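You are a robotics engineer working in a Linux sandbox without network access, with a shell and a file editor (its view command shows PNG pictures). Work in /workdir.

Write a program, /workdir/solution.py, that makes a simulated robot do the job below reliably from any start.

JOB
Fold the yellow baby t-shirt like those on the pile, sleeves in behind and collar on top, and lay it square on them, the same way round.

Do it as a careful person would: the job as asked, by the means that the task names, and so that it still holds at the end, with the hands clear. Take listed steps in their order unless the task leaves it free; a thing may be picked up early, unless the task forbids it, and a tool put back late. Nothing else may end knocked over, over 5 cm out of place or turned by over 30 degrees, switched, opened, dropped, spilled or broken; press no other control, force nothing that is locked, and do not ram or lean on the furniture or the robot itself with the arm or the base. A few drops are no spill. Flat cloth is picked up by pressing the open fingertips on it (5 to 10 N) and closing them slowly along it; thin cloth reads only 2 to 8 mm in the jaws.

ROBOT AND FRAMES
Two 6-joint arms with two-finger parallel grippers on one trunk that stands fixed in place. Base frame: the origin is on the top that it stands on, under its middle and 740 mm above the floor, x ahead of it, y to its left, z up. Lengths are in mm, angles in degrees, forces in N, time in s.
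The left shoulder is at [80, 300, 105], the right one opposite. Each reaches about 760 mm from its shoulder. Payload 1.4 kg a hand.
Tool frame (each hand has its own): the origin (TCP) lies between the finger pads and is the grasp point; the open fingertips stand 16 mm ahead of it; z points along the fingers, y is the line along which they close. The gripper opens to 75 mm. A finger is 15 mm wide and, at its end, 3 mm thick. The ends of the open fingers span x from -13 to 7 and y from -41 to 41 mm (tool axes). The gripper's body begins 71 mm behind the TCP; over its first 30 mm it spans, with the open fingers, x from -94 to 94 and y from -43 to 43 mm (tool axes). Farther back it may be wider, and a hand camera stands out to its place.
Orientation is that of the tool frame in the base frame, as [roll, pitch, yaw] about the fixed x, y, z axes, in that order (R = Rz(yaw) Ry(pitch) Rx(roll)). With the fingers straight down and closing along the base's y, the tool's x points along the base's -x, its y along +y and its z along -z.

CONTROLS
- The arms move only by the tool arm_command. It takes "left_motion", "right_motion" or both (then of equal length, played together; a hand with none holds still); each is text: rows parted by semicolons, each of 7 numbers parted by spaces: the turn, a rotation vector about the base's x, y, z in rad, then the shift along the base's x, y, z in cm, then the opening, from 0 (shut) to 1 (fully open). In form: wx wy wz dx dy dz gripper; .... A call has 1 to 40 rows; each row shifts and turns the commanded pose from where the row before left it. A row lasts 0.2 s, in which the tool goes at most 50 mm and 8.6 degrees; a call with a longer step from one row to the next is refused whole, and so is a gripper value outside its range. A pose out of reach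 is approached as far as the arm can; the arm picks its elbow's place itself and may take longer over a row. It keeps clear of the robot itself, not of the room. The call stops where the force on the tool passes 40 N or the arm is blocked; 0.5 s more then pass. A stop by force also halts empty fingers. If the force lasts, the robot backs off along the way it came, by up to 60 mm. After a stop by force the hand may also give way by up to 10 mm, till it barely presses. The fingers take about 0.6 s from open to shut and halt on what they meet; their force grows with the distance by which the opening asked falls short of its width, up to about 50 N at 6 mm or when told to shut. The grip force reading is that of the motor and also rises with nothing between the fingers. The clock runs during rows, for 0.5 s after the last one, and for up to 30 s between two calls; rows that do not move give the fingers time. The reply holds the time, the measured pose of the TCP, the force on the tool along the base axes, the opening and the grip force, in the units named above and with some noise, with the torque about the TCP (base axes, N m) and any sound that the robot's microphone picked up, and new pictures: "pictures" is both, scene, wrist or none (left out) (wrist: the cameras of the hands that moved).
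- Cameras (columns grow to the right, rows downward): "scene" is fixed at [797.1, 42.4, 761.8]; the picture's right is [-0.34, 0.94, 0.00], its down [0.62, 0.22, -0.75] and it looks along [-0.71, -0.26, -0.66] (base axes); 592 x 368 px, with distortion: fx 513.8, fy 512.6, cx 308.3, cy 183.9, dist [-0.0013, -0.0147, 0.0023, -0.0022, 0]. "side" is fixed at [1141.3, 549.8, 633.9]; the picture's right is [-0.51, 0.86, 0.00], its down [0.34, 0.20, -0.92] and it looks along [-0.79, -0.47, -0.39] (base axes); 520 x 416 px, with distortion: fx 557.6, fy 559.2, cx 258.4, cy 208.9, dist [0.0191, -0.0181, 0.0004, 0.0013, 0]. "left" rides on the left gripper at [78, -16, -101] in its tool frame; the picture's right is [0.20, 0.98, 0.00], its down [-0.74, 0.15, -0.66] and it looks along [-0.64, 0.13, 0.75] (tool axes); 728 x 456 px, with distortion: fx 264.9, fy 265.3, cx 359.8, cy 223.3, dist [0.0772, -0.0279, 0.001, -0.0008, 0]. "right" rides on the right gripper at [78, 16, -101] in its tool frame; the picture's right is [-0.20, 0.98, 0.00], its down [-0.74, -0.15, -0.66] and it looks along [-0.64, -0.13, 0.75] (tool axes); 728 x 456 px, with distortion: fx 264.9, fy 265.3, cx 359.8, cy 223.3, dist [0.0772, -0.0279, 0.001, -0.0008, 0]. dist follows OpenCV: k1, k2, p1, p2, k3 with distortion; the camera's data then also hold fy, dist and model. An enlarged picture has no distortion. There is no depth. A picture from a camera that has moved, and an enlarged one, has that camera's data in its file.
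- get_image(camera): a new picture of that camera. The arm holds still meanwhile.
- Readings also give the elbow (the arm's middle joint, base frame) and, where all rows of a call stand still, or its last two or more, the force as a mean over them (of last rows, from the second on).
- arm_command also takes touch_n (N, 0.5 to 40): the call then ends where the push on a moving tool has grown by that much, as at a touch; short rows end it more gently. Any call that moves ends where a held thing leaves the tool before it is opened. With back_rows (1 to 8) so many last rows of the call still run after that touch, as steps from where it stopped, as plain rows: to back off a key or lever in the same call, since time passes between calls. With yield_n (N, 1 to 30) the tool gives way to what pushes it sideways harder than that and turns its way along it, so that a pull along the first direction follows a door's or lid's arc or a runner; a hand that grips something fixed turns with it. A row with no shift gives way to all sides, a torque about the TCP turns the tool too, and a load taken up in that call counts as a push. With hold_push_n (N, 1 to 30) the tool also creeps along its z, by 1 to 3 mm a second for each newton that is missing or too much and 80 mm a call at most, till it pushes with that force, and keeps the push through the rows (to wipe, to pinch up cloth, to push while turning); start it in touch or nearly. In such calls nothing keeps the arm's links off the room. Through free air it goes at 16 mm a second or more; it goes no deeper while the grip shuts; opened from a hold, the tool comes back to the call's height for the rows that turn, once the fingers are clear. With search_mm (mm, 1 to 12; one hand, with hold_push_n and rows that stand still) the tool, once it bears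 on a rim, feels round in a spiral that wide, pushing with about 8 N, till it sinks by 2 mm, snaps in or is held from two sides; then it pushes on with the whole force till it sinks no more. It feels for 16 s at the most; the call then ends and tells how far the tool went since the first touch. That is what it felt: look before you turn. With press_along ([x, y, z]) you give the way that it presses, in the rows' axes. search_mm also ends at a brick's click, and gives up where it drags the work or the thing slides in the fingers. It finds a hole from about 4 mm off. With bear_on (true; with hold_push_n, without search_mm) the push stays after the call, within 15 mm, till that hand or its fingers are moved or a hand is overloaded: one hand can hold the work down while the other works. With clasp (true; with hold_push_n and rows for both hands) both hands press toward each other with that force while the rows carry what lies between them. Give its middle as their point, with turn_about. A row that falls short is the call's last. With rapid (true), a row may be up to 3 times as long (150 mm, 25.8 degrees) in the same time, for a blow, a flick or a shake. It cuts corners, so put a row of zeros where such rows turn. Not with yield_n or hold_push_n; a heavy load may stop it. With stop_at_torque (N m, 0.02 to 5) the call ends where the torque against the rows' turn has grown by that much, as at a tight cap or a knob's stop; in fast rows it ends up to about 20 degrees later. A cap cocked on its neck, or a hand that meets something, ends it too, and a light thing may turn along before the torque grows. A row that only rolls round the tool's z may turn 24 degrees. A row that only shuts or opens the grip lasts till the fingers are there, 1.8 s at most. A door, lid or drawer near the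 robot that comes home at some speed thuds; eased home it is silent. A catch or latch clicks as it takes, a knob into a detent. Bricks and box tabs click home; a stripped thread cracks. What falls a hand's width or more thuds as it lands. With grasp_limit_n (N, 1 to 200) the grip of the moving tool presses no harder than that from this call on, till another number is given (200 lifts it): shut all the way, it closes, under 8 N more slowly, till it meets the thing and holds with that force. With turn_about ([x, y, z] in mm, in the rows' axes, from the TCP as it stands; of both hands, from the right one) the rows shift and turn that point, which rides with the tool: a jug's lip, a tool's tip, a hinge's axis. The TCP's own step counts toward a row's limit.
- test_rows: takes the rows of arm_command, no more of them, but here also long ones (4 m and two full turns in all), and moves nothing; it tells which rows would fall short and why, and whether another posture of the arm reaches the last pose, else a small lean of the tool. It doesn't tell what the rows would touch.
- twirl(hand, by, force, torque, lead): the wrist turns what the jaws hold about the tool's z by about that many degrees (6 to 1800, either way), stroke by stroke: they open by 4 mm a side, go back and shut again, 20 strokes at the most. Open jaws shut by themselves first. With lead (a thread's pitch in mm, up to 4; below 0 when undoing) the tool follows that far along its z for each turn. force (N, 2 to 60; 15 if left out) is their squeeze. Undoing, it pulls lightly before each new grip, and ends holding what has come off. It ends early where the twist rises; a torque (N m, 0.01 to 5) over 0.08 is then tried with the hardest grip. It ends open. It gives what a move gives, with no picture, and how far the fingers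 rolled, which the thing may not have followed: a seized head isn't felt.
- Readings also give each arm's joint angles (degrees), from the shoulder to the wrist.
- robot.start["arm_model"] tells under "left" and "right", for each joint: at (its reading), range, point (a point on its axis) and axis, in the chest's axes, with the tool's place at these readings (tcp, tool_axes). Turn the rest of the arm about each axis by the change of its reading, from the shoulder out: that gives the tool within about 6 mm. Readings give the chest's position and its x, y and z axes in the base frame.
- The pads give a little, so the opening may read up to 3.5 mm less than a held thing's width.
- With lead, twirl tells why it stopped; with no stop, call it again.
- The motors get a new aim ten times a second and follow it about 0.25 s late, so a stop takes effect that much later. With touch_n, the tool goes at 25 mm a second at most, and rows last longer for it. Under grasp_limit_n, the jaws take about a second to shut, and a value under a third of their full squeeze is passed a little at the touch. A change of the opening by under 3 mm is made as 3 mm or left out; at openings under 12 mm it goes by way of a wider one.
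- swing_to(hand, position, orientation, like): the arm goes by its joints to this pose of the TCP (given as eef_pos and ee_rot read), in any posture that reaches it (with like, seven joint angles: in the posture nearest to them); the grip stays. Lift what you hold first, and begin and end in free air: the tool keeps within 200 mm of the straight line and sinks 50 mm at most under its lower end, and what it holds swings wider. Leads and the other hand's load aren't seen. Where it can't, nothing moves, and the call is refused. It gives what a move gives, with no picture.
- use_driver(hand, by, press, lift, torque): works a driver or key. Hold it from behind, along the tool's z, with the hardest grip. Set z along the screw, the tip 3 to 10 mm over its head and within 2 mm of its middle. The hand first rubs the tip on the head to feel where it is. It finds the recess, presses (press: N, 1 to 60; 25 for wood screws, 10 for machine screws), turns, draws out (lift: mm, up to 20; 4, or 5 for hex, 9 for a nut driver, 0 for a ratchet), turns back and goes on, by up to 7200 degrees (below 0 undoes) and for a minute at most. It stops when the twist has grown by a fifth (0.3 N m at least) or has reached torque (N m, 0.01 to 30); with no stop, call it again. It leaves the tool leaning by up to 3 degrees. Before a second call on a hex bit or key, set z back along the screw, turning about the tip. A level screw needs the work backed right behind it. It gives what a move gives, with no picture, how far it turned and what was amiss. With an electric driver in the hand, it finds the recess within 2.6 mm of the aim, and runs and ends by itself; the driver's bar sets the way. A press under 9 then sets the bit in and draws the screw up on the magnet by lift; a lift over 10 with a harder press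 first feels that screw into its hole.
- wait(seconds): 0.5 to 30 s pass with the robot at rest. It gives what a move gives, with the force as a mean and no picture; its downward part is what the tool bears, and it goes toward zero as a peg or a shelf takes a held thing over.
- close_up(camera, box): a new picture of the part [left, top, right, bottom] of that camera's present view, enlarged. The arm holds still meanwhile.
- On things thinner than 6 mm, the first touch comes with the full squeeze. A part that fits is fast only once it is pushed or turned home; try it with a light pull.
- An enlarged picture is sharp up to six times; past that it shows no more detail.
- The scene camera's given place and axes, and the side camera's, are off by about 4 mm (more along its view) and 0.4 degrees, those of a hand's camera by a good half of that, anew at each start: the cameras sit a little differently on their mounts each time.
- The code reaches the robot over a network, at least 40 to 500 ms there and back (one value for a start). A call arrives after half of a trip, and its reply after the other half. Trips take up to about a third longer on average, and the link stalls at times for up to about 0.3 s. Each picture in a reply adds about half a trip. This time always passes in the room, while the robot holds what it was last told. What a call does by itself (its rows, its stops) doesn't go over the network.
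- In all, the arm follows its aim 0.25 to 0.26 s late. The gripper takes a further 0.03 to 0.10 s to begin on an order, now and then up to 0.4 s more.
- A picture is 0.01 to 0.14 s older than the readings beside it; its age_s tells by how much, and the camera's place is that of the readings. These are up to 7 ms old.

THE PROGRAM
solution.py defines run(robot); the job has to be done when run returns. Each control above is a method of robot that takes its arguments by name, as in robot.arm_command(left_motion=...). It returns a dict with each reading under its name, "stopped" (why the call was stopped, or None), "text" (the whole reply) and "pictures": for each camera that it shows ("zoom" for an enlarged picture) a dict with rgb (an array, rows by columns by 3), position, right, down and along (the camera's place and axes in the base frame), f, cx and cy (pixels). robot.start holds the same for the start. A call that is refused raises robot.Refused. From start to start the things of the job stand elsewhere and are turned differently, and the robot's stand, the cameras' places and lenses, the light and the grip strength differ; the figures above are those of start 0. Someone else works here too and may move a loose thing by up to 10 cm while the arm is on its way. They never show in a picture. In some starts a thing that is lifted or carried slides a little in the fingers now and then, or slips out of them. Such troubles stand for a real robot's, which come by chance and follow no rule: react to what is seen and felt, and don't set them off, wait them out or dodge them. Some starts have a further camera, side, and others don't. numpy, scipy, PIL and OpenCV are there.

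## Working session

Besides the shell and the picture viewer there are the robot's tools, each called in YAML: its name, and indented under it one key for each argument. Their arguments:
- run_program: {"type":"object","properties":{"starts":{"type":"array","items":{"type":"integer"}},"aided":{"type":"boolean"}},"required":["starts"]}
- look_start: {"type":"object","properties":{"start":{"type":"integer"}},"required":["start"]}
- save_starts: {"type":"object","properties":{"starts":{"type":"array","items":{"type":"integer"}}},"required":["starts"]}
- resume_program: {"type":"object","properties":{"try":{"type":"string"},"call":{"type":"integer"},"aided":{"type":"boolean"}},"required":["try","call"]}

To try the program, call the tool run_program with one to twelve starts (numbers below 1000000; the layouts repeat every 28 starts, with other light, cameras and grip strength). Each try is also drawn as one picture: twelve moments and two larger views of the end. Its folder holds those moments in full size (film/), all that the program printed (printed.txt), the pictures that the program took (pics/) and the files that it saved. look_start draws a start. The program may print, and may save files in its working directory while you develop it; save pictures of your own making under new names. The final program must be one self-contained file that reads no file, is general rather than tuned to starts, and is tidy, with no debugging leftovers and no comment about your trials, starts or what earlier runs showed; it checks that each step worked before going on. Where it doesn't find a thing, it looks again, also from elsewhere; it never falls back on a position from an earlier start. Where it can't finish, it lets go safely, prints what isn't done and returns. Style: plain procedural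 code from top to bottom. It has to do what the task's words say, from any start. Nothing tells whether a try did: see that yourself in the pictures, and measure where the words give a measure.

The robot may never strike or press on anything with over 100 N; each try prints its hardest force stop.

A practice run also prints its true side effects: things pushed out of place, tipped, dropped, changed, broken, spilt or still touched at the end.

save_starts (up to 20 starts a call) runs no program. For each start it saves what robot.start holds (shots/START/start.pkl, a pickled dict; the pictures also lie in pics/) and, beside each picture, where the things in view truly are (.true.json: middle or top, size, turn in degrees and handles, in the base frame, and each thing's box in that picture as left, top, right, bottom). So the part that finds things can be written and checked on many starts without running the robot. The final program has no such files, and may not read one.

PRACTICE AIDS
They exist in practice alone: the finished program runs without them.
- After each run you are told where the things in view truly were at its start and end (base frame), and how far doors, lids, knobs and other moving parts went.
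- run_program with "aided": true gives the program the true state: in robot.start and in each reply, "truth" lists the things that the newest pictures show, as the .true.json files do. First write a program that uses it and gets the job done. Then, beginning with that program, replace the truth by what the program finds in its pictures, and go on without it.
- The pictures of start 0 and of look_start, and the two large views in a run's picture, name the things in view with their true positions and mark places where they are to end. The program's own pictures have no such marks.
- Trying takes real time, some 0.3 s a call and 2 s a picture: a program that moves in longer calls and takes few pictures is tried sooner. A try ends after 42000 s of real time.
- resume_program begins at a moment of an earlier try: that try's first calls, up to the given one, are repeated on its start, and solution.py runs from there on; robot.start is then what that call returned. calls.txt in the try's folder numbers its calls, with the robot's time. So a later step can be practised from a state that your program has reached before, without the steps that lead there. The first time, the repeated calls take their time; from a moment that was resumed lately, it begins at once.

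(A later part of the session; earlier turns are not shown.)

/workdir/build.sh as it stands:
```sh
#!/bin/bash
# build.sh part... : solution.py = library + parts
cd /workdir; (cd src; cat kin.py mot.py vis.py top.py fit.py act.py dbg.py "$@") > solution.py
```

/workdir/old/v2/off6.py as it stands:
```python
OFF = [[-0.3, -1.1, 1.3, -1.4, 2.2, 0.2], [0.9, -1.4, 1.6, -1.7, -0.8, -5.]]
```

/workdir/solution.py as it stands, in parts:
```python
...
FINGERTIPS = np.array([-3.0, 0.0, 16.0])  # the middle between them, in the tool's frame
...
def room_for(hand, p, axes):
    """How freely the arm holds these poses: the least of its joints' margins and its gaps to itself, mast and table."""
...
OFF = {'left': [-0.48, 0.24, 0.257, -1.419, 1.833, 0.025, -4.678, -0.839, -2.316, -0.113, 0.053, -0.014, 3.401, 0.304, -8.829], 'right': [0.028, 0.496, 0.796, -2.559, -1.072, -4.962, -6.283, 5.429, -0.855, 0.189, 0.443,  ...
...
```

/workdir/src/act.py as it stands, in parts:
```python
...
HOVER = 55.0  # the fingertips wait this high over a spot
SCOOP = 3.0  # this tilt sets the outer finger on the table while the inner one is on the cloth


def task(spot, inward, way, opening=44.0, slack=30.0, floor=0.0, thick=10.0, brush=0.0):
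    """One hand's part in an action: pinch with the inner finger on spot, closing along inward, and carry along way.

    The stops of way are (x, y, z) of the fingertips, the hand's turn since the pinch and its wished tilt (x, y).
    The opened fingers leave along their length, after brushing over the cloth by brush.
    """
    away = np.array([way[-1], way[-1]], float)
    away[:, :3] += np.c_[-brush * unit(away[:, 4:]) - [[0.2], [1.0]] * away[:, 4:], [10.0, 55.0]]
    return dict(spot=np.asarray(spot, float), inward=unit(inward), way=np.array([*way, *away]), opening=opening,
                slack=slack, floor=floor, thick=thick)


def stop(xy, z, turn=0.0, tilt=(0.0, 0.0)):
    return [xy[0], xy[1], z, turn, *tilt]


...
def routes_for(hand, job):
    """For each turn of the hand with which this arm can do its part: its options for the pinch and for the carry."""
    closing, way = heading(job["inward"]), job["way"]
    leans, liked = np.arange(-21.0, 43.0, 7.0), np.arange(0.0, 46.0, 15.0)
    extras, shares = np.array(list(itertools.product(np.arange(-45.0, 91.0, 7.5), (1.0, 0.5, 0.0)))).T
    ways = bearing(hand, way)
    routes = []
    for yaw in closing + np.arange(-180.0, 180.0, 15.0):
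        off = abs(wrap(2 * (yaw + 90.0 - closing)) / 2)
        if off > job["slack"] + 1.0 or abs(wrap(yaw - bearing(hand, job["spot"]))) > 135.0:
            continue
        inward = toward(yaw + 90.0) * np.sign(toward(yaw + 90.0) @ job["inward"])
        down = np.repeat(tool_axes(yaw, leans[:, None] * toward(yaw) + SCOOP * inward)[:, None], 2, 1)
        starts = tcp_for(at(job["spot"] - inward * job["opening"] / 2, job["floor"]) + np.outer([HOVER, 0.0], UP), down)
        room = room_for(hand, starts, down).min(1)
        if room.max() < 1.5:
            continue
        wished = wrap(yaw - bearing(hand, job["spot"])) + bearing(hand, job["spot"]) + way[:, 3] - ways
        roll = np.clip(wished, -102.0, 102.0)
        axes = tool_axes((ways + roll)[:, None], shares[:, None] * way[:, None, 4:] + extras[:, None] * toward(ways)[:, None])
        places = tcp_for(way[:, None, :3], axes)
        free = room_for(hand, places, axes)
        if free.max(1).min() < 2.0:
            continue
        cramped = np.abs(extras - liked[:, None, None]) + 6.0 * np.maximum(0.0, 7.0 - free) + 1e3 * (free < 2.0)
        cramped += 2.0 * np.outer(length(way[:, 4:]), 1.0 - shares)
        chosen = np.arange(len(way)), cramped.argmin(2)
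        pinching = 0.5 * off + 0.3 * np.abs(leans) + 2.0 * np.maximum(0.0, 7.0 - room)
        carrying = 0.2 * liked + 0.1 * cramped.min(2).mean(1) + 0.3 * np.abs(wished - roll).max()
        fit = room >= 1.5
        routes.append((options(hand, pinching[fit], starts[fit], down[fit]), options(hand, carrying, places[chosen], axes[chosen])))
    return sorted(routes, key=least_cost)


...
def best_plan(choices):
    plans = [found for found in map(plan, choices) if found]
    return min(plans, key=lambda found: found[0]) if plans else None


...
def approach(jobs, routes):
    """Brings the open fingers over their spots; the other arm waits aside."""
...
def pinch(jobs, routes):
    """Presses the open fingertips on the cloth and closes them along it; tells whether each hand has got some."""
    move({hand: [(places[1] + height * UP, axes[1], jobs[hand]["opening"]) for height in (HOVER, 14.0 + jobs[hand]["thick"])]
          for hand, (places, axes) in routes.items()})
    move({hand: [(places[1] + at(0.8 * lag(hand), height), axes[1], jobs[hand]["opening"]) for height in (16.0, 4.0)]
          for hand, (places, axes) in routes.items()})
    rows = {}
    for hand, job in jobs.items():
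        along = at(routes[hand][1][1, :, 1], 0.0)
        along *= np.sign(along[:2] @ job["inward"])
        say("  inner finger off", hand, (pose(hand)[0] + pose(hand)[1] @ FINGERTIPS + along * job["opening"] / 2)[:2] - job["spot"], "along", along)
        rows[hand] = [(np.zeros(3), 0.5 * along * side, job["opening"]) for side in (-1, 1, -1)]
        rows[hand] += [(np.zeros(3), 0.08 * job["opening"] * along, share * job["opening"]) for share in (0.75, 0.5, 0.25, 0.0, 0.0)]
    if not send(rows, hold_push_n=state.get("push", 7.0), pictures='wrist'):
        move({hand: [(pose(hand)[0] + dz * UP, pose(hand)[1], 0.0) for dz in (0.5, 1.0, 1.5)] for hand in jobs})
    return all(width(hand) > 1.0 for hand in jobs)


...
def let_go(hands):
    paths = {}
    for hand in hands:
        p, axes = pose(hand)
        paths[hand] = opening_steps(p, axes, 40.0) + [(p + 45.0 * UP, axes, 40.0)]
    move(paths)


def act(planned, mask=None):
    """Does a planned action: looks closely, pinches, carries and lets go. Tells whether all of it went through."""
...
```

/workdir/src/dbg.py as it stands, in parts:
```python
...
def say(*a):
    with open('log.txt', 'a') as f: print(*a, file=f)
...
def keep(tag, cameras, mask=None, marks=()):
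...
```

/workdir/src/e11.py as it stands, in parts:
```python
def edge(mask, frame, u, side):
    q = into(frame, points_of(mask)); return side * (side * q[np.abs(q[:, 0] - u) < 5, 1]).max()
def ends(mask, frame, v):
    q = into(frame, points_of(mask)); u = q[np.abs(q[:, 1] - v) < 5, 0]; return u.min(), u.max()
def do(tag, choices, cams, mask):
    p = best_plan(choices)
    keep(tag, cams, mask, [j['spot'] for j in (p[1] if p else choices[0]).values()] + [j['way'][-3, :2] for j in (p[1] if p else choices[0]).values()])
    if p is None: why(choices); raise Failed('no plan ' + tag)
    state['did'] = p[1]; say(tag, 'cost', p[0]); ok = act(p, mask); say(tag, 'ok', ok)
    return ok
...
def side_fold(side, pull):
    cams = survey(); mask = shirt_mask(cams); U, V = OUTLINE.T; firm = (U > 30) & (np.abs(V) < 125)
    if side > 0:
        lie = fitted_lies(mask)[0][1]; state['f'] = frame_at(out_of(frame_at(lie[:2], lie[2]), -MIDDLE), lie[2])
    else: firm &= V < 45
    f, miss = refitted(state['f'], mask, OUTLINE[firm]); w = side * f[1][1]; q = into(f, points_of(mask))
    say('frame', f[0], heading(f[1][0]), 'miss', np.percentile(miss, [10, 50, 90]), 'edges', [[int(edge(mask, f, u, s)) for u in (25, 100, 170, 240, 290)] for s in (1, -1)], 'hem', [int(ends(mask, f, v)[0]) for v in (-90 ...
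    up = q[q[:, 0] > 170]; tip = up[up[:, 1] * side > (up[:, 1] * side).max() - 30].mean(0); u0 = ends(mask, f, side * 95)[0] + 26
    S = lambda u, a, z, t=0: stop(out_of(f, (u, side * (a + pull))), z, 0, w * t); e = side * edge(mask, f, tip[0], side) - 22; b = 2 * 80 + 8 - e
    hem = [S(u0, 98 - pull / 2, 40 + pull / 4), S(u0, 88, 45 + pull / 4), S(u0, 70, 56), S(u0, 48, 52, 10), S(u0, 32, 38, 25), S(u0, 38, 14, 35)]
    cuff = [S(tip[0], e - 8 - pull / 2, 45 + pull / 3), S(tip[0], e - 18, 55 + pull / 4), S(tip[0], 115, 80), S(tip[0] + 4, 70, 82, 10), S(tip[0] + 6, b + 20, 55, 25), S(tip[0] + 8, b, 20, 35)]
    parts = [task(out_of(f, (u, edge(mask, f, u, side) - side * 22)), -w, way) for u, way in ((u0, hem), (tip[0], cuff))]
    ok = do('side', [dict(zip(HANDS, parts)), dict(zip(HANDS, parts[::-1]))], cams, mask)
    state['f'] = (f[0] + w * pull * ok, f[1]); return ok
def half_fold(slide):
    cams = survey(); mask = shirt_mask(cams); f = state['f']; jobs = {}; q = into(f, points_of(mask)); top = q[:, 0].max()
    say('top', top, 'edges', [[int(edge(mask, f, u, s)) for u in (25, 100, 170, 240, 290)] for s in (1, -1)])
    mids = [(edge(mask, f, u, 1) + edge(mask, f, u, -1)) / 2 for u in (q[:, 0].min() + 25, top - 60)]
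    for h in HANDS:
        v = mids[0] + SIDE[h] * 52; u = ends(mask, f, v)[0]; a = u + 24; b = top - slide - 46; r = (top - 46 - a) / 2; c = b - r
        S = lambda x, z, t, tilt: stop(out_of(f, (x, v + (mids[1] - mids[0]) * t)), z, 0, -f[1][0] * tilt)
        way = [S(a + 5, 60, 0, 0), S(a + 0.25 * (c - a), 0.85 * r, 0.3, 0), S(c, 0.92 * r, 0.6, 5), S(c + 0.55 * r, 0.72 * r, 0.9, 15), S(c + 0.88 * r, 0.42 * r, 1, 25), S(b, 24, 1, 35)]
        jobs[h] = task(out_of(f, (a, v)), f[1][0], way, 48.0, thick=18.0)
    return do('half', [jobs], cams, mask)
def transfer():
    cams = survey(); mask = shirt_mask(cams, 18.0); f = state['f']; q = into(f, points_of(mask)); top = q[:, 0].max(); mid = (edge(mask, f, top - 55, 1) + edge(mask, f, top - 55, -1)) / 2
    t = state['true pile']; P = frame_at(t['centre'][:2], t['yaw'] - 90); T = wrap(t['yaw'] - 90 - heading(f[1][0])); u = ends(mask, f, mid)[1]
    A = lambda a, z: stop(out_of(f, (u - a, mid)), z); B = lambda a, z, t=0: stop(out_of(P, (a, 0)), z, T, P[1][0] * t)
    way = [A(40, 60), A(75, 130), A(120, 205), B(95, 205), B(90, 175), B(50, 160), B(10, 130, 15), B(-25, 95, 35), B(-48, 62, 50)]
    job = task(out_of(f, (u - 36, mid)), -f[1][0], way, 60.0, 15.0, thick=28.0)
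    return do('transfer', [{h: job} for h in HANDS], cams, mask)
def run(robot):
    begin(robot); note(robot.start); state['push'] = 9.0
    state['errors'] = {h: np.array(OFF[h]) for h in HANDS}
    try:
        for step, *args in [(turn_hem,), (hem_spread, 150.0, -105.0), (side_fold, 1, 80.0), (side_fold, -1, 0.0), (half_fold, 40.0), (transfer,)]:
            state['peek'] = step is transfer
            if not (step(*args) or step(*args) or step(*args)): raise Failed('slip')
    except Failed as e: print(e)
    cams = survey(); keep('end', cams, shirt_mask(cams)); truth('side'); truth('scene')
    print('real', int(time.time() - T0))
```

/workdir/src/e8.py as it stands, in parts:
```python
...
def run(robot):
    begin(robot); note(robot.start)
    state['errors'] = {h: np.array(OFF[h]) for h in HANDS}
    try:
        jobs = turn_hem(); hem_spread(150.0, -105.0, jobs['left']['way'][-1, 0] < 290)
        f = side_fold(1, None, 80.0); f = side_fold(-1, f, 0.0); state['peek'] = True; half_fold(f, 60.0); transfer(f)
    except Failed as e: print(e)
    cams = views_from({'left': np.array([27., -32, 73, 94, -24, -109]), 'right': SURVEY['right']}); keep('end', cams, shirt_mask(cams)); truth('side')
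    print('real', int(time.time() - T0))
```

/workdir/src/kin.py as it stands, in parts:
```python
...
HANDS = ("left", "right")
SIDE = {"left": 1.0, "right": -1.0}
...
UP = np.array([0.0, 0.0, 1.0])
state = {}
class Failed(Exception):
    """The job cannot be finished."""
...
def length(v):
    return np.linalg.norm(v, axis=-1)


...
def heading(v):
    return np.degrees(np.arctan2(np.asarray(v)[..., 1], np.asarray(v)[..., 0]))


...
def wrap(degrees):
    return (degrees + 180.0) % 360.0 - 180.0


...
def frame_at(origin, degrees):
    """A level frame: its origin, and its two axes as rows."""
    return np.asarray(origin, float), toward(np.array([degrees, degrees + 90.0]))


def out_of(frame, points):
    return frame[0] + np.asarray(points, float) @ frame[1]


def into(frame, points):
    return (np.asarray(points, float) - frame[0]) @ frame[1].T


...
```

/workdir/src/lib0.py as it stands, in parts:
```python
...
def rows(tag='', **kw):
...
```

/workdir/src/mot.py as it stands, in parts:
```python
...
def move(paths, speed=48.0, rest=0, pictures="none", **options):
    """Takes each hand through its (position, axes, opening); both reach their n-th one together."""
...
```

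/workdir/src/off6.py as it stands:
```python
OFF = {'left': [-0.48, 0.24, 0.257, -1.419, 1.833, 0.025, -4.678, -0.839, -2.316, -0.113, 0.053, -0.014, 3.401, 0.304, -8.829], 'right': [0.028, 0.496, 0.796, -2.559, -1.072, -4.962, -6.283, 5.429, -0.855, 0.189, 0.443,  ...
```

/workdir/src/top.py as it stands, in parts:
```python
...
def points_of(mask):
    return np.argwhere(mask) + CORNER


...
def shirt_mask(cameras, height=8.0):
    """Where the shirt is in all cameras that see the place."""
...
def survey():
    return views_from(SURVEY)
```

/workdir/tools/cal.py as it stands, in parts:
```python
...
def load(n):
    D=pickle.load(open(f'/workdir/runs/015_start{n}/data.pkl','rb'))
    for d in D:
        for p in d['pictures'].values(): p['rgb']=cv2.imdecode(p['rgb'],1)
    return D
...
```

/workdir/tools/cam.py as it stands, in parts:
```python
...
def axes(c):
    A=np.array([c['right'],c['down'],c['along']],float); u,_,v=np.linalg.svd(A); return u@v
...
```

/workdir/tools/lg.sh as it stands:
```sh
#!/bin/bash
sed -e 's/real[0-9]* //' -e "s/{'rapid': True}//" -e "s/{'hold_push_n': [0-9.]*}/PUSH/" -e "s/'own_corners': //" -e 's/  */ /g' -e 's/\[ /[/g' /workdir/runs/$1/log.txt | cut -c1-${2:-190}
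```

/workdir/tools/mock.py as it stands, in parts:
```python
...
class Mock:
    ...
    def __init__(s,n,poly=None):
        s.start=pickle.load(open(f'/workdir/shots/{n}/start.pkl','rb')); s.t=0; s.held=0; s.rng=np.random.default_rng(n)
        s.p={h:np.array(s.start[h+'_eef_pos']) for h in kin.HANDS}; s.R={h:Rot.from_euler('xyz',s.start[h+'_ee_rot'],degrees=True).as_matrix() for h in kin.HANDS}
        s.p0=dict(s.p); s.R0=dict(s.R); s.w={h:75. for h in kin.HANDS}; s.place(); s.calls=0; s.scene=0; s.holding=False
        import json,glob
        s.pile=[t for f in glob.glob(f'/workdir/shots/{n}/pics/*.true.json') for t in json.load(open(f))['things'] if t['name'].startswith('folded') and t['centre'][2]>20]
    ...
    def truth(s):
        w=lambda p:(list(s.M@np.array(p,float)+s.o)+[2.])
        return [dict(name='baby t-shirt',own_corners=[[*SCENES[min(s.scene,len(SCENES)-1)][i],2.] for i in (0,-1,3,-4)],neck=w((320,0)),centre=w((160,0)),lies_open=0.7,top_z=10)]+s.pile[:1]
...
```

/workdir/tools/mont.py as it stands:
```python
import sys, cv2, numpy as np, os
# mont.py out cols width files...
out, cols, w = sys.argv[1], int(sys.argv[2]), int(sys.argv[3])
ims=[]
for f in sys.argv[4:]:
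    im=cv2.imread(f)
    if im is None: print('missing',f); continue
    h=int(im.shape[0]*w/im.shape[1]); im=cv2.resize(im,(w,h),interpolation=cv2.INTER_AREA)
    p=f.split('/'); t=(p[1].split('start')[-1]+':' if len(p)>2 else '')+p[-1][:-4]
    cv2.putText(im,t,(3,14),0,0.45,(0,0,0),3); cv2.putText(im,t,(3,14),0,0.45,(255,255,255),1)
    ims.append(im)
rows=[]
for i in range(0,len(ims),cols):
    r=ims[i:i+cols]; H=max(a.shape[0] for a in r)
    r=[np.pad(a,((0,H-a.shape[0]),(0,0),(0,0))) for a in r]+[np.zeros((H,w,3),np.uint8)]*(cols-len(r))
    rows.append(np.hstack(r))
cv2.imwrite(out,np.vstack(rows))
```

View /workdir/view/a.png

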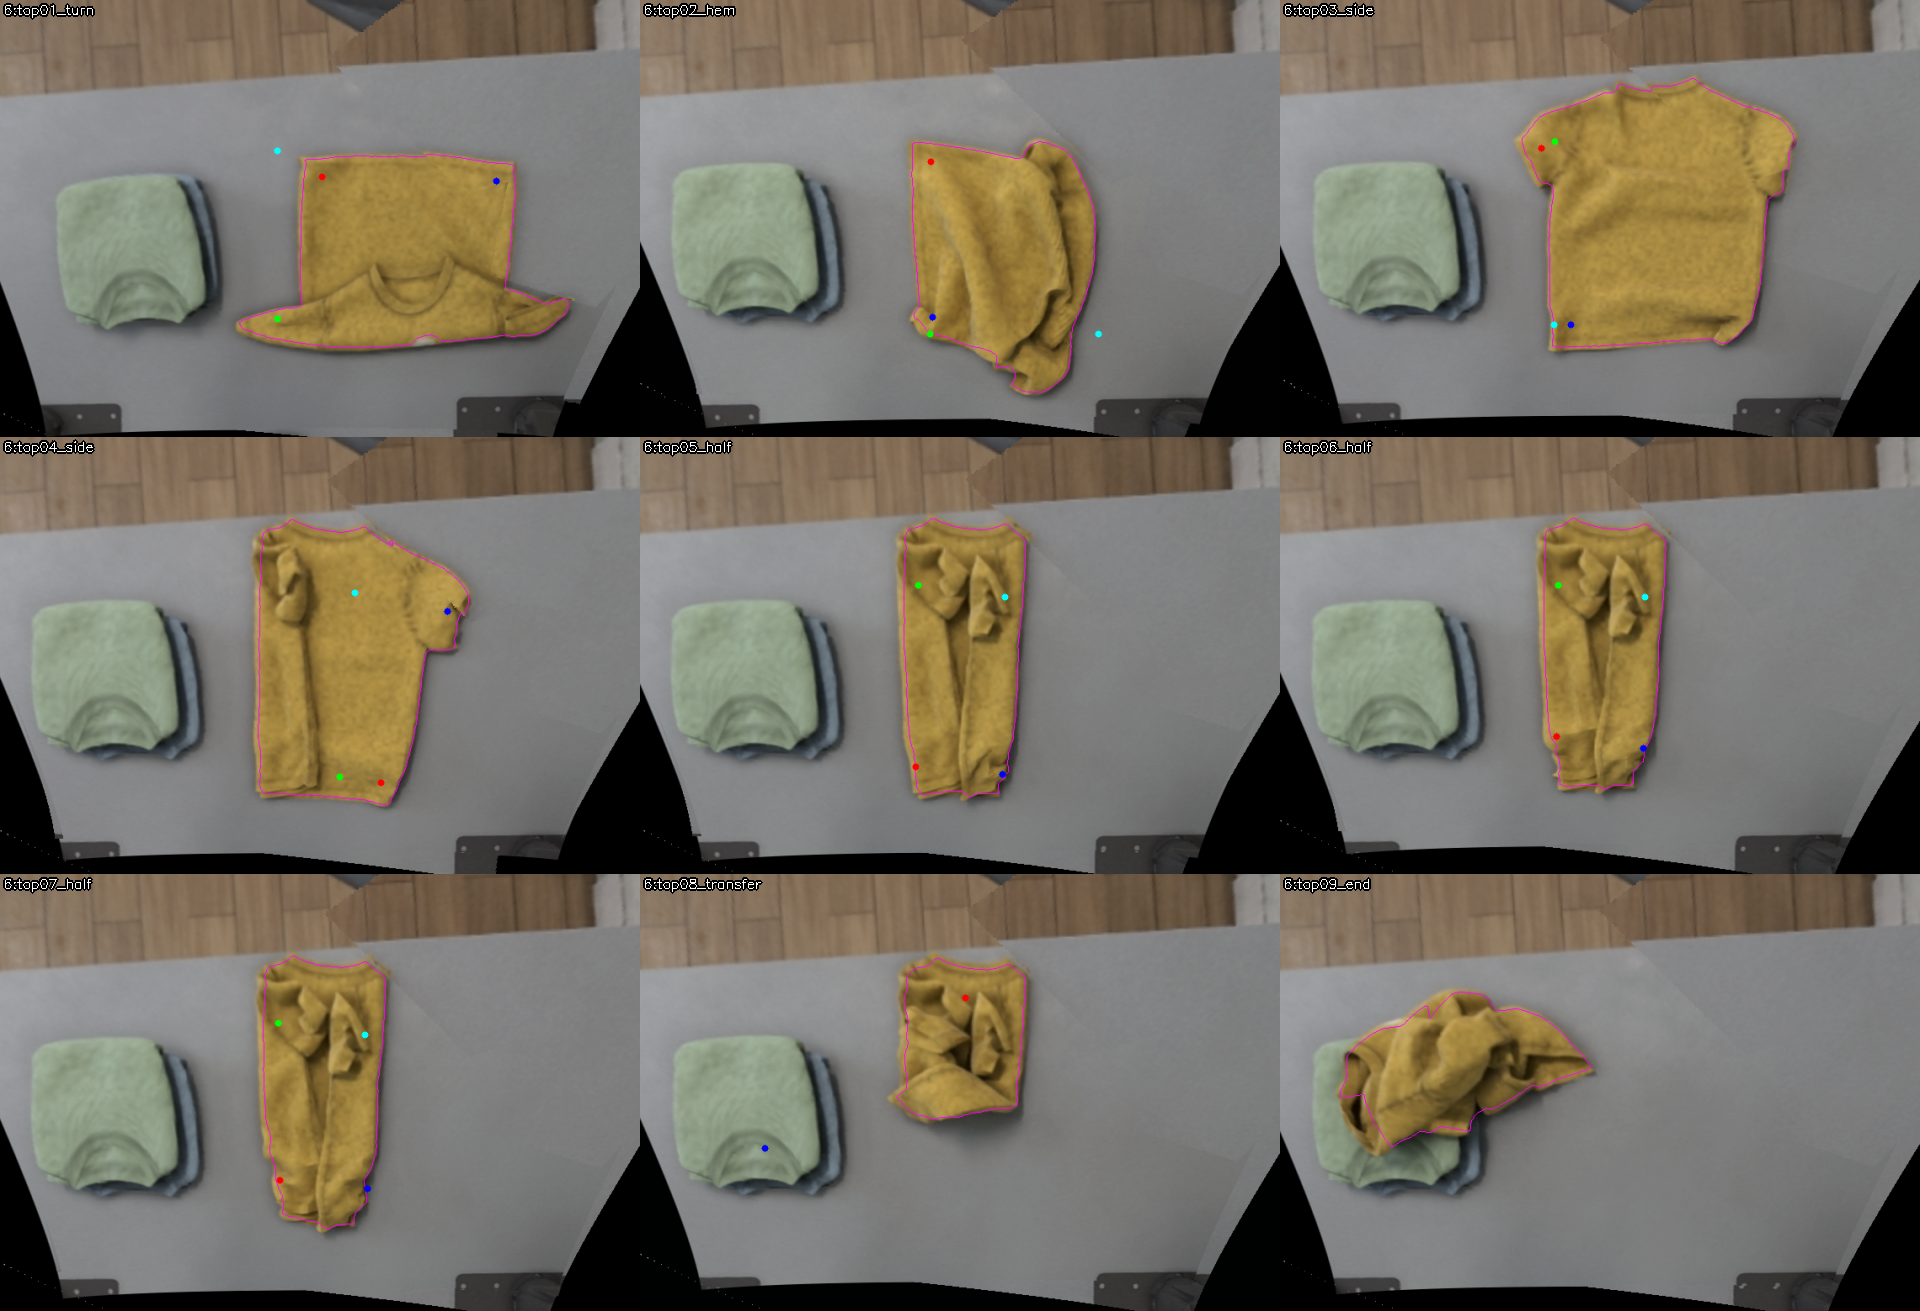

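```bash
cd /workdir; grep -E " 12[0-9]\.| 13[0-9]\." runs/020_start6/calls.txt
python3 - <<'E'
s=open('/workdir/src/e11.py').read()
i=s.index("    S = lambda u, a, z, t=0: stop(out_of(f, (u, side"); j=s.index("    parts = [task")
s=s[:i]+'''    S = lambda u, a, z, t=0: stop(out_of(f, (u, side * (a + pull))), z, 0, w * t); e = side * edge(mask, f, tip[0], side) - 22; c = 85; d = e - c
    hem = [S(u0, 94, 25), S(u0, 84, 40), S(u0, 70, 54), S(u0, 54, 50, 10), S(u0, 44, 36, 25), S(u0, 54, 14, 35)]
    cuff = [S(tip[0], e - 4, 25), S(tip[0], e - 22, 50), S(tip[0], c + 10, d + 15), S(tip[0] + 2, c - 0.45 * d, 0.85 * d + 13, 10), S(tip[0] + 4, c - d + 8, 45, 25), S(tip[0] + 4, c - d + 6, 20, 35)]
'''+s[j:]
s=s.replace("[(turn_hem,), (hem_spread, 150.0, -105.0), ","[")
s=s.replace("u = ends(mask, f, v)[0]; a = u + 24","u = ends(mask, f, v - SIDE[h] * 12)[0]; a = u + 24")
s=s.replace("    t = state['true pile']","    if np.ptp(q[:, 0]) > 200: raise Failed('long')\n    t = state['true pile']")
open('/workdir/src/e11.py','w').write(s)
m=open('/workdir/tools/mock.py').read()
m=m.replace("s.scene=0;","s.scene=int(os.environ.get('SCENE',0));")
open('/workdir/tools/mock.py','w').write(m)
E
./build.sh off6.py e11.py; SCENE=2 python3 tools/mock.py 6; grep -E "cost|WHY|gaps|stops" /tmp/mock/log.txt
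```

```text
49 125.8 s arm_command
50 128.6 s arm_command
51 133.4 s arm_command
real 3
mock 6 t 79 held 30 calls 27
side cost 19.293500921723805
side cost 32.430313684930766
half cost 46.69045316815205
transfer cost 6.0181818181818185
```

resume_program:
  try: "020_start6"
  call: 51
  aided: true

```text
start 6: the program ran to its end; ended at 252 s after 43 calls; force stops 0; side effects: none; picture: runs/021_start6/film.png
truly, at the start (base frame, mm): baby t-shirt middle [324.0, -192.0, 28.0], its own corners (two of the hem, then the upper outer ends) [[347.0, -171.0, 1.0], [314.0, -150.0, 1.0], [268.0, -218.0, 1.0], [384.0, -113.0, 24.0]], the middle of its top edge [387.0, -243.0, 8.0], 25% lying open; folded baby t-shirt middle [275.0, 166.0, 30.0], turned 95.0 degrees; folded baby t-shirt middle [279.0, 164.0, 10.0], turned 92.0 degrees
truly, at the end (base frame, mm): baby t-shirt middle [326.0, 124.0, 40.0], its own corners (two of the hem, then the upper outer ends) [[335.0, -22.0, 9.0], [252.0, 12.0, 16.0], [305.0, 173.0, 41.0], [403.0, 115.0, 27.0]], the middle of its top edge [264.0, 189.0, 48.0], 37% lying open; folded baby t-shirt middle [291.0, 194.0, 30.0], turned 92.0 degrees
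real 566
```

```bash
cd /workdir; tools/lg.sh 021_start6 | grep -vE "close look| n2 | n3 "; python3 tools/mont.py view/a.png 3 640 runs/021_start6/top*.png
```

```text
frame [149.3 -105.4] 0.2887103065553253 miss [-11.6 -2.1 4.2] edges [[120, 122, 121, 154, 127], [-107, -128, -134, -164, -136]] hem [12, 15, 11]
KEPT 1 side area 78469 {'top_z': 32.0, [[168, -193, 5], [158, 20, 2], [382, 44, 1], [380, -242, 1]], 'lies_open': 0.84, 'neck': [472, -108, 2]}
side cost 8.553680642564107
 t142.2 n27 l [394 49 74] lag[-1 2 1] F[-5 2 -1] w44.2 | r [180 12 79] lag[3 2 -4] F[0 0 1] w44.5 
 inner finger off left [0.3 0.2] along [0. -1. -0.]
 inner finger off right [0.6 3.2] along [0. -1. 0.]
 t147.5 n8 l [392 33 -2] lag[4 -2 -3] F[-2 3 12] w4.5 | r [188 7 -4] lag[0 -5 -3] F[-2 3 8] w3.5 PUSH 
 t151.5 n16 l [398 -18 71] lag[0 2 9] F[0 -1 -2] w24.3 | r [184 -1 79] lag[-1 -5 -7] F[-1 -1 -2] w24.3 
side ok True
 t157.3 n24 l [339 14 429] lag[6 -2 6] F[-1 0 -2] w0.0 | r [346 -158 388] lag[1 2 2] F[-2 2 -2] w0.0 
frame [150.3 -50. ] -2.186088727400245 miss [-3.6 -0.8 3.4] edges [[79, 88, 91, 93, 91], [-109, -120, -121, -164, -129]] hem [0, 0, -5]
KEPT 2 side area 69238 {'top_z': 45.0, [[160, -154, 2], [155, -14, 16], [389, 22, 26], [371, -212, 1]], 'lies_open': 0.74, 'neck': [476, -53, 2]}
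side cost 49.70689841426841
 t163.7 n25 l [366 -223 73] lag[0 4 -1] F[-4 7 -1] w44.2 | r [163 -163 65] lag[4 3 1] F[1 2 1] w44.0 
 inner finger off left [0. 0.7] along [0.5 0.9 0. ]
 inner finger off right [-0.6 -2. ] along [0.3 1. -0. ]
 t168.7 n8 l [389 -219 7] lag[-3 9 -10] F[0 -4 6] w5.1 | r [175 -151 -4] lag[1 9 -3] F[-3 -2 8] w2.9 PUSH 
 t172.7 n16 l [391 -60 76] lag[-3 3 3] F[0 0 -1] w23.5 | r [173 -69 69] lag[2 -2 3] F[1 0 -1] w23.8 
side ok True
 t178.9 n26 l [343 14 435] lag[2 -2 0] F[1 0 2] w0.0 | r [345 -158 390] lag[2 2 0] F[1 -1 2] w0.0 
top 333.94041920713585 edges [[57, 70, 75, 78, 77], [-74, -68, -61, -55, -84]]
KEPT 3 half area 44349 {'top_z': 44.0, [[159, -85, 14], [162, -35, 16], [395, 8, 26], [412, -32, 8]], 'lies_open': 0.5, 'neck': [483, -65, 3]}
half cost 48.35284757911281
 t183.8 n17 l [149 -5 122] lag[1 -2 0] F[1 -2 2] w47.7 | r [163 -118 117] lag[1 0 0] F[1 2 2] w48.3 
 inner finger off left [-0.4 -0. ] along [1. -0. 0.]
 inner finger off right [0.1 -0.7] along [1. 0.2 -0. ]
 t188.8 n8 l [170 -19 7] lag[0 1 -5] F[-2 2 3] w3.5 | r [181 -114 -2] lag[4 6 -2] F[-4 -2 9] w0.0 PUSH 
half ok False
 t195.2 n21 l [350 11 441] lag[-5 1 -6] F[-1 -1 -1] w0.0 | r [346 -159 389] lag[1 3 1] F[-1 -1 -2] w0.0 
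top 333.787838449494 edges [[51, 68, 75, 80, 79], [-76, -69, -63, -56, -81]]
KEPT 4 half area 42934 {'top_z': 43.0, [[160, -89, 16], [164, -45, 19], [392, 8, 26], [408, -31, 9]], 'lies_open': 0.48, 'neck': [480, -62, 3]}
half cost 48.386226470155975
 t199.9 n17 l [156 -8 120] lag[4 -3 2] F[1 -2 2] w48.2 | r [167 -122 118] lag[1 0 -1] F[2 3 1] w48.3 
 inner finger off left [0.5 0.1] along [1. -0. 0.]
 inner finger off right [1.3 -1.1] along [1. 0.2 -0. ]
 t205.3 n8 l [181 -25 7] lag[3 1 -5] F[-2 3 5] w2.9 | r [184 -118 -1] lag[4 6 -2] F[-5 -2 16] w1.3 PUSH 
 t209.9 n18 l [437 -2 88] lag[-1 -1 -4] F[-4 3 -2] w23.7 | r [437 -108 84] lag[-5 1 -1] F[-4 -2 -1] w24.2 
half ok True
 t214.8 n20 l [339 16 439] lag[5 -4 -4] F[-2 0 -4] w0.0 | r [348 -159 387] lag[-1 3 3] F[-2 0 -3] w0.0 
KEPT 5 transfer area 25386 {'top_z': 52.0, [[414, -86, 21], [426, -30, 30], [397, 12, 19], [409, -31, 8]], 'lies_open': 0.3, 'neck': [480, -63, 3]}
transfer cost 10.845454545454546
 t218.9 n15 l [318 390 278] lag[0 3 1] F[0 0 0] w59.7 | r [458 -58 88] lag[1 -2 0] F[5 2 0] w60.3 
 inner finger off right [-0. 0.6] along [-1. 0. 0.]
 t224.2 n8 r [446 -52 -4] lag[-8 -1 -3] F[6 0 8] w0.0 PUSH 
transfer ok False
 t229.4 n15 l [348 14 437] lag[-3 -2 -2] F[-2 1 -3] w0.0 | r [350 -156 389] lag[-3 0 1] F[0 -1 2] w0.0 
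KEPT 6 transfer area 24186 {'top_z': 54.0, [[411, -87, 22], [423, -32, 28], [396, 12, 19], [406, -32, 7]], 'lies_open': 0.3, 'neck': [459, -61, 2]}
transfer cost 10.09267663786613
 t233.5 n15 l [317 390 277] lag[1 3 2] F[1 0 2] w60.5 | r [444 -55 69] lag[1 -4 -1] F[-4 -3 -2] w60.2 
 inner finger off right [-1. -0.9] along [-1. 0. 0.]
 t238.4 n8 r [431 -55 -5] lag[-6 0 -3] F[5 0 9] w2.6 PUSH 
 t241.8 n13 r [375 192 170] lag[6 5 11] F[3 6 1] w2.4 
TRUTH peek {'centre': [348, 120, 54], 'top_z': 189.0, [[335, -22, 9], [252, 11, 16], [306, 173, 41], [433, 100, 11]], 'lies_open': 0.37, 'neck': [383, 198, 168]}
 t244.4 n8 r [245 194 69] lag[-2 -2 -3] F[0 2 1] w2.4 
TRUTH peek {'centre': [324, 124, 42], 'top_z': 90.0, [[335, -22, 9], [252, 12, 16], [305, 173, 41], [402, 114, 34]], 'lies_open': 0.37, 'neck': [251, 190, 60]}
 t246.9 n7 r [195 186 118] lag[-1 4 4] F[1 4 2] w24.3 
transfer ok True
 t250.8 n15 l [341 13 430] lag[4 -1 4] F[0 0 2] w0.0 | r [350 -154 388] lag[-3 -2 2] F[2 0 1] w0.0 
KEPT 7 end area 38015 {'top_z': 91.0, [[335, -22, 9], [252, 12, 16], [305, 173, 41], [403, 115, 27]], 'lies_open': 0.37, 'neck': [264, 189, 48]}
TRUTH {'centre': [326, 124, 40], 'top_z': 91.0, [[335, -22, 9], [252, 12, 16], [305, 173, 41], [403, 115, 27]], 'lies_open': 0.37, 'neck': [264, 189, 48]}
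TRUTH {'centre': [326, 124, 40], 'top_z': 91.0, [[335, -22, 9], [252, 12, 16], [305, 173, 41], [403, 115, 27]], 'lies_open': 0.37, 'neck': [264, 189, 48]}
```

View /workdir/view/a.png

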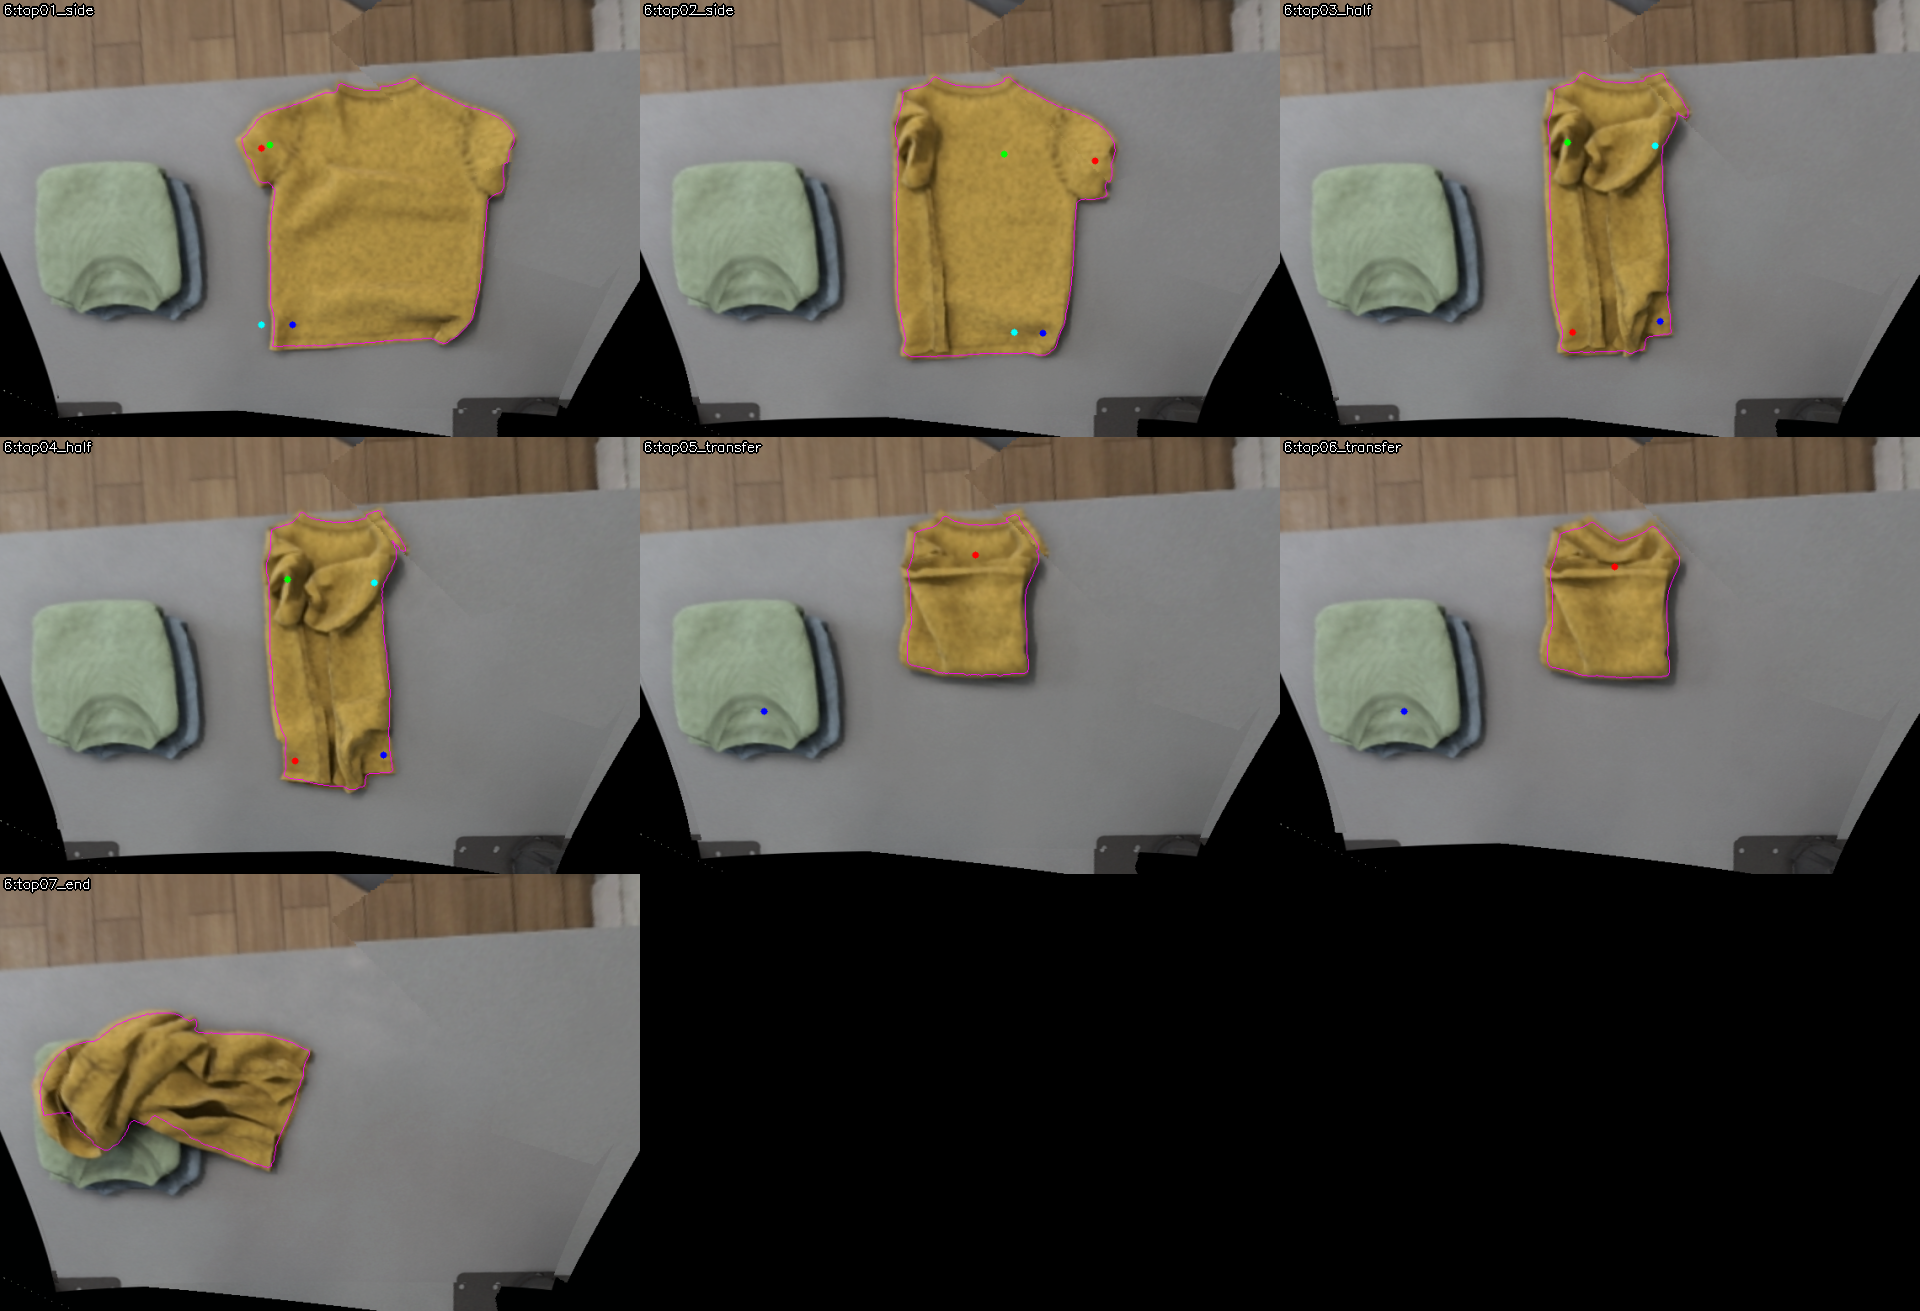

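```bash
cd /workdir; grep -E " 17[0-9]\.| 21[0-9]\." runs/021_start6/calls.txt
python3 - <<'E'
s=open('/workdir/src/act.py').read()
s=s.replace("SCOOP = 3.0 ","SCOOP = 2.0 ").replace("thick=10.0, brush=0.0):","thick=10.0, brush=0.0, edge=True):").replace("floor=floor, thick=thick)","floor=floor, thick=thick, edge=edge)")
s=s.replace("+ SCOOP * inward","+ SCOOP * job[\"edge\"] * inward")
s=s.replace('''        rows[hand] += [(np.zeros(3), 0.08 * job["opening"] * along, share * job["opening"]) for share in (0.75, 0.5, 0.25, 0.0, 0.0)]''',
'''        shares = np.r_[np.linspace(1.0, 0.0, 1 + round(job["opening"] / 11.0))[1:], 0.0]
        rows[hand] += [(np.zeros(3), 0.4 * job["edge"] * job["opening"] * along / len(shares), share * job["opening"]) for share in shares]''')
open('/workdir/src/act.py','w').write(s)
s=open('/workdir/src/e11.py').read()
i=s.index('def half_fold'); j=s.index('def run')
s=s[:i]+'''def half_fold(slide):
    cams = survey(); mask = shirt_mask(cams); f = state['f']; jobs = {}; q = into(f, points_of(mask)); top = q[:, 0].max()
    say('top', top, 'edges', [[int(edge(mask, f, u, s)) for u in (25, 100, 170, 240, 290)] for s in (1, -1)])
    mids = [(edge(mask, f, u, 1) + edge(mask, f, u, -1)) / 2 for u in (top - 40, q[:, 0].min() + 40)]; u0 = np.percentile(q[:, 0], 1)
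    for h in HANDS:
        v = mids[0] + SIDE[h] * 58; u = ends(mask, f, v)[1]; a = u - 25; b = u0 - 22 + top - a; r = (a - b) / 2; c = b + r
        S = lambda x, z, t, tilt: stop(out_of(f, (x, v + (mids[1] - mids[0]) * t)), z, 0, f[1][0] * tilt)
        way = [S(a - 15, 45, 0, 0), S(a - 55, 90, 0.2, 0), S(c, 105, 0.5, 10), S(c - 0.5 * r, 85, 0.8, 20), S(c - 0.88 * r, 50, 1, 30), S(b, 22, 1, 35)]
        jobs[h] = task(out_of(f, (a, v)), -f[1][0], way, 46.0, thick=18.0)
    return do('half', [jobs], cams, mask)
def transfer():
    cams = survey(); mask = shirt_mask(cams, 18.0); f = state['f']; q = into(f, points_of(mask)); lo, hi = q[:, 0].min(), q[:, 0].max(); mid = q[:, 1].mean()
    if hi - lo > 215: raise Failed('long')
    t = state['true pile']; P = frame_at(t['centre'][:2], t['yaw'] - 90); T = wrap(t['yaw'] - 90 - heading(f[1][0])); u = lo + 80
    a, b = out_of(f, (u, mid)), out_of(P, (u - (lo + hi) / 2, 0))
    job = task(out_of(f, (u + 35, mid)), f[1][0], [stop(a, 60), stop(a, 150), stop(b, 150, T), stop(b, 100, T), stop(b, 60, T), stop(b, 46, T)], 70.0, 15.0, thick=40.0, edge=False)
    p = best_plan([{h: job} for h in HANDS]); keep('transfer', cams, mask, [a, b]); _, jobs, routes = p; approach(jobs, routes)
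    if not pinch(jobs, routes): let_go(jobs); return False
    (h, (places, axes)), = routes.items(); path = [(p, a, 0.0) for p, a in zip(places[2:-2], axes[2:-2])]
    move({h: path[:2]}, pictures='both'); truth('side', 'peek'); move({h: path[2:4]}, pictures='both'); truth('side', 'peek'); move({h: path[4:]}, pictures='both')
    p, a, _ = path[-1]; move({h: [(p, a, o) for o in (14, 28, 42, 56, 70, 70)] + [(p + 70 * UP, a, 70)]}, pictures='both')
    return True
'''+s[j:]
s=s.replace("[(side_fold, 1, 80.0), (side_fold, -1, 0.0), ","[").replace("state['peek'] = step is transfer","state['peek'] = True").replace("    try:\n","    state['f'] = frame_at((150.3, -50), -2.2)\n    try:\n")
open('/workdir/src/e12.py','w').write(s)
E
./build.sh off6.py e12.py; SCENE=4 python3 tools/mock.py 6; grep -E "cost|WHY|gaps|stops" /tmp/mock/log.txt
```

```text
63 172.7 s arm_command
64 178.9 s arm_command
76 214.8 s arm_command
77 218.9 s arm_command
real 1
mock 6 t 41 held 18 calls 18
half cost 55.64813764187948
```

resume_program:
  try: "021_start6"
  call: 64
  aided: true

```text
start 6: the program ran to its end; ended at 184 s after 4 calls; force stops 0; side effects: none; picture: runs/022_start6/film.png
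truly, at the start (base frame, mm): baby t-shirt middle [324.0, -192.0, 28.0], its own corners (two of the hem, then the upper outer ends) [[347.0, -171.0, 1.0], [314.0, -150.0, 1.0], [268.0, -218.0, 1.0], [384.0, -113.0, 24.0]], the middle of its top edge [387.0, -243.0, 8.0], 25% lying open; folded baby t-shirt middle [275.0, 166.0, 30.0], turned 95.0 degrees; folded baby t-shirt middle [279.0, 164.0, 10.0], turned 92.0 degrees
truly, at the end (base frame, mm): baby t-shirt middle [328.0, -51.0, 10.0], its own corners (two of the hem, then the upper outer ends) [[159.0, -85.0, 14.0], [162.0, -35.0, 16.0], [395.0, 8.0, 26.0], [412.0, -32.0, 8.0]], the middle of its top edge [483.0, -65.0, 3.0], 50% lying open
no plan half
real 134
```

```bash
cd /workdir; tools/lg.sh 022_start6 250; cat > /tmp/b.py <<'E'
exec(open('/workdir/solution.py').read())
import sys,os; os.chdir('/tmp/mock')
def say(*a): print(*a)
state['errors']={h:np.array(OFF[h]) for h in HANDS}
D=pickle.load(open('/workdir/runs/'+sys.argv[1],'rb')); survey=lambda:D['cameras']; state['truth']=D['truth']; state['f']=frame_at((150.3,-50),-2.2)
state['true pile']=dict(centre=[275,166,30],yaw=95)
def act(p,m):
    for h,(P,A) in p[2].items(): print(h); print(np.c_[P+A@FINGERTIPS,np.degrees(np.arcsin(A[:,:2,2])),heading(-A[:,:,0]),room_for(h,P,A)].round())
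exec(sys.argv[2])
E
```

```text
 t180.4 n3 l [344 12 434] lag[1 0 1] F[-2 1 -4] w0.0 | r [347 -155 391] lag[0 -1 -1] F[0 -1 2] w0.0 
top 334.91159207141493 edges [[57, 69, 75, 78, 77], [-73, -68, -63, -57, -84]]
KEPT 1 half area 44462 {'top_z': 44.0, [[159, -85, 14], [162, -35, 16], [395, 8, 26], [412, -32, 8]], 'lies_open': 0.5, 'neck': [483, -65, 3]}
WHY left [449.2 -7.2] [-1. 0.] [(13, -91), (18, -77), (23, -62)]
WHY right [449.9 -123.3] [-1. 0.] [(8, 88), (13, 73), (20, 58), (26, -93), (26, 102), (34, -78)]
 gaps [66. 66.] [15. 24. 32. 23. 22. 14. 16. 81.]
 t182.5 n3 l [345 10 432] lag[0 1 2] F[4 0 4] w0.0 | r [347 -155 390] lag[0 0 0] F[0 0 2] w0.0 
KEPT 2 end area 44630 {'top_z': 44.0, [[159, -85, 14], [162, -35, 16], [395, 8, 26], [412, -32, 8]], 'lies_open': 0.5, 'neck': [483, -65, 3]}
TRUTH {'centre': [328, -51, 10], 'top_z': 44.0, [[159, -85, 14], [162, -35, 16], [395, 8, 26], [412, -32, 8]], 'lies_open': 0.5, 'neck': [483, -65, 3]}
TRUTH {'centre': [328, -51, 10], 'top_z': 44.0, [[159, -85, 14], [162, -35, 16], [395, 8, 26], [412, -32, 8]], 'lies_open': 0.5, 'neck': [483, -65, 3]}
```

```bash
cd /workdir; python3 - <<'E'
s=open('/workdir/src/act.py').read()
s=s.replace("    leans, liked = np.arange(-21.0, 43.0, 7.0), np.arange(0.0, 46.0, 15.0)\n","    leans = np.arange(-21.0, 43.0, 7.0)\n    liked, kept = np.array(list(itertools.product(np.arange(0.0, 61.0, 15.0), (1.0, 0.5)))).T\n")
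s=s.replace("cramped += 2.0 * np.outer(length(way[:, 4:]), 1.0 - shares)","cramped += 2.0 * length(way[:, 4:])[:, None] * np.abs(shares - kept[:, None, None])")
s=s.replace("carrying = 0.2 * liked + ","carrying = 0.2 * liked + 20.0 * (1.0 - kept) + ")
open('/workdir/src/act.py','w').write(s)
E
./build.sh off6.py e12.py; python3 /tmp/b.py 022_start6/top01_half.pkl 'half_fold(0)'
```

```text
top 334.91159207141493 edges [[57, 69, 75, 78, 77], [-73, -68, -63, -57, -84]]
KEPT 1 half area 44462 {'top_z': 44.0, 'own_corners': [[159, -85, 14], [162, -35, 16], [395, 8, 26], [412, -32, 8]], 'lies_open': 0.5, 'neck': [483, -65, 3]}
half cost 68.61154575104607
left
[[470.   4.  59.   8. -19. -62.   8.]
 [470.   4.   4.   8. -19. -62.  19.]
 [434.  -7.  54.  42. -33. -80.   7.]
 [394.  -6.  99.  40. -35. -78.  30.]
 [311.  -3. 114.  42. -39. -85.  28.]
 [242.  -1.  95.  43. -43. -92.  10.]
 [190.   1.  59.  43. -36. -83.   4.]
 [173.   1.  29.  29. -34. -68.  11.]
 [166.   1.  40.  30. -40. -69.   8.]
 [138.   2.  86.  27. -53. -66.  11.]]
right
[[ 473. -124.   59.   -1.   21.  -93.    8.]
 [ 473. -124.    4.   -1.   21.  -93.    8.]
 [ 435. -123.   46.   14.    6.  -77.   14.]
 [ 395. -122.   91.   13.    7.  -75.   15.]
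 [ 307. -119.  106.   22.    8.  -67.   14.]
 [ 235. -117.   87.   31.    9.  -60.   10.]
 [ 181. -115.   52.   23.   11.  -49.   10.]
 [ 164. -115.   25.   21.    6.  -45.    6.]
 [ 157. -114.   35.   21.    6.  -44.    6.]
 [ 129. -113.   80.   23.   13.  -37.    5.]]
half ok None
```

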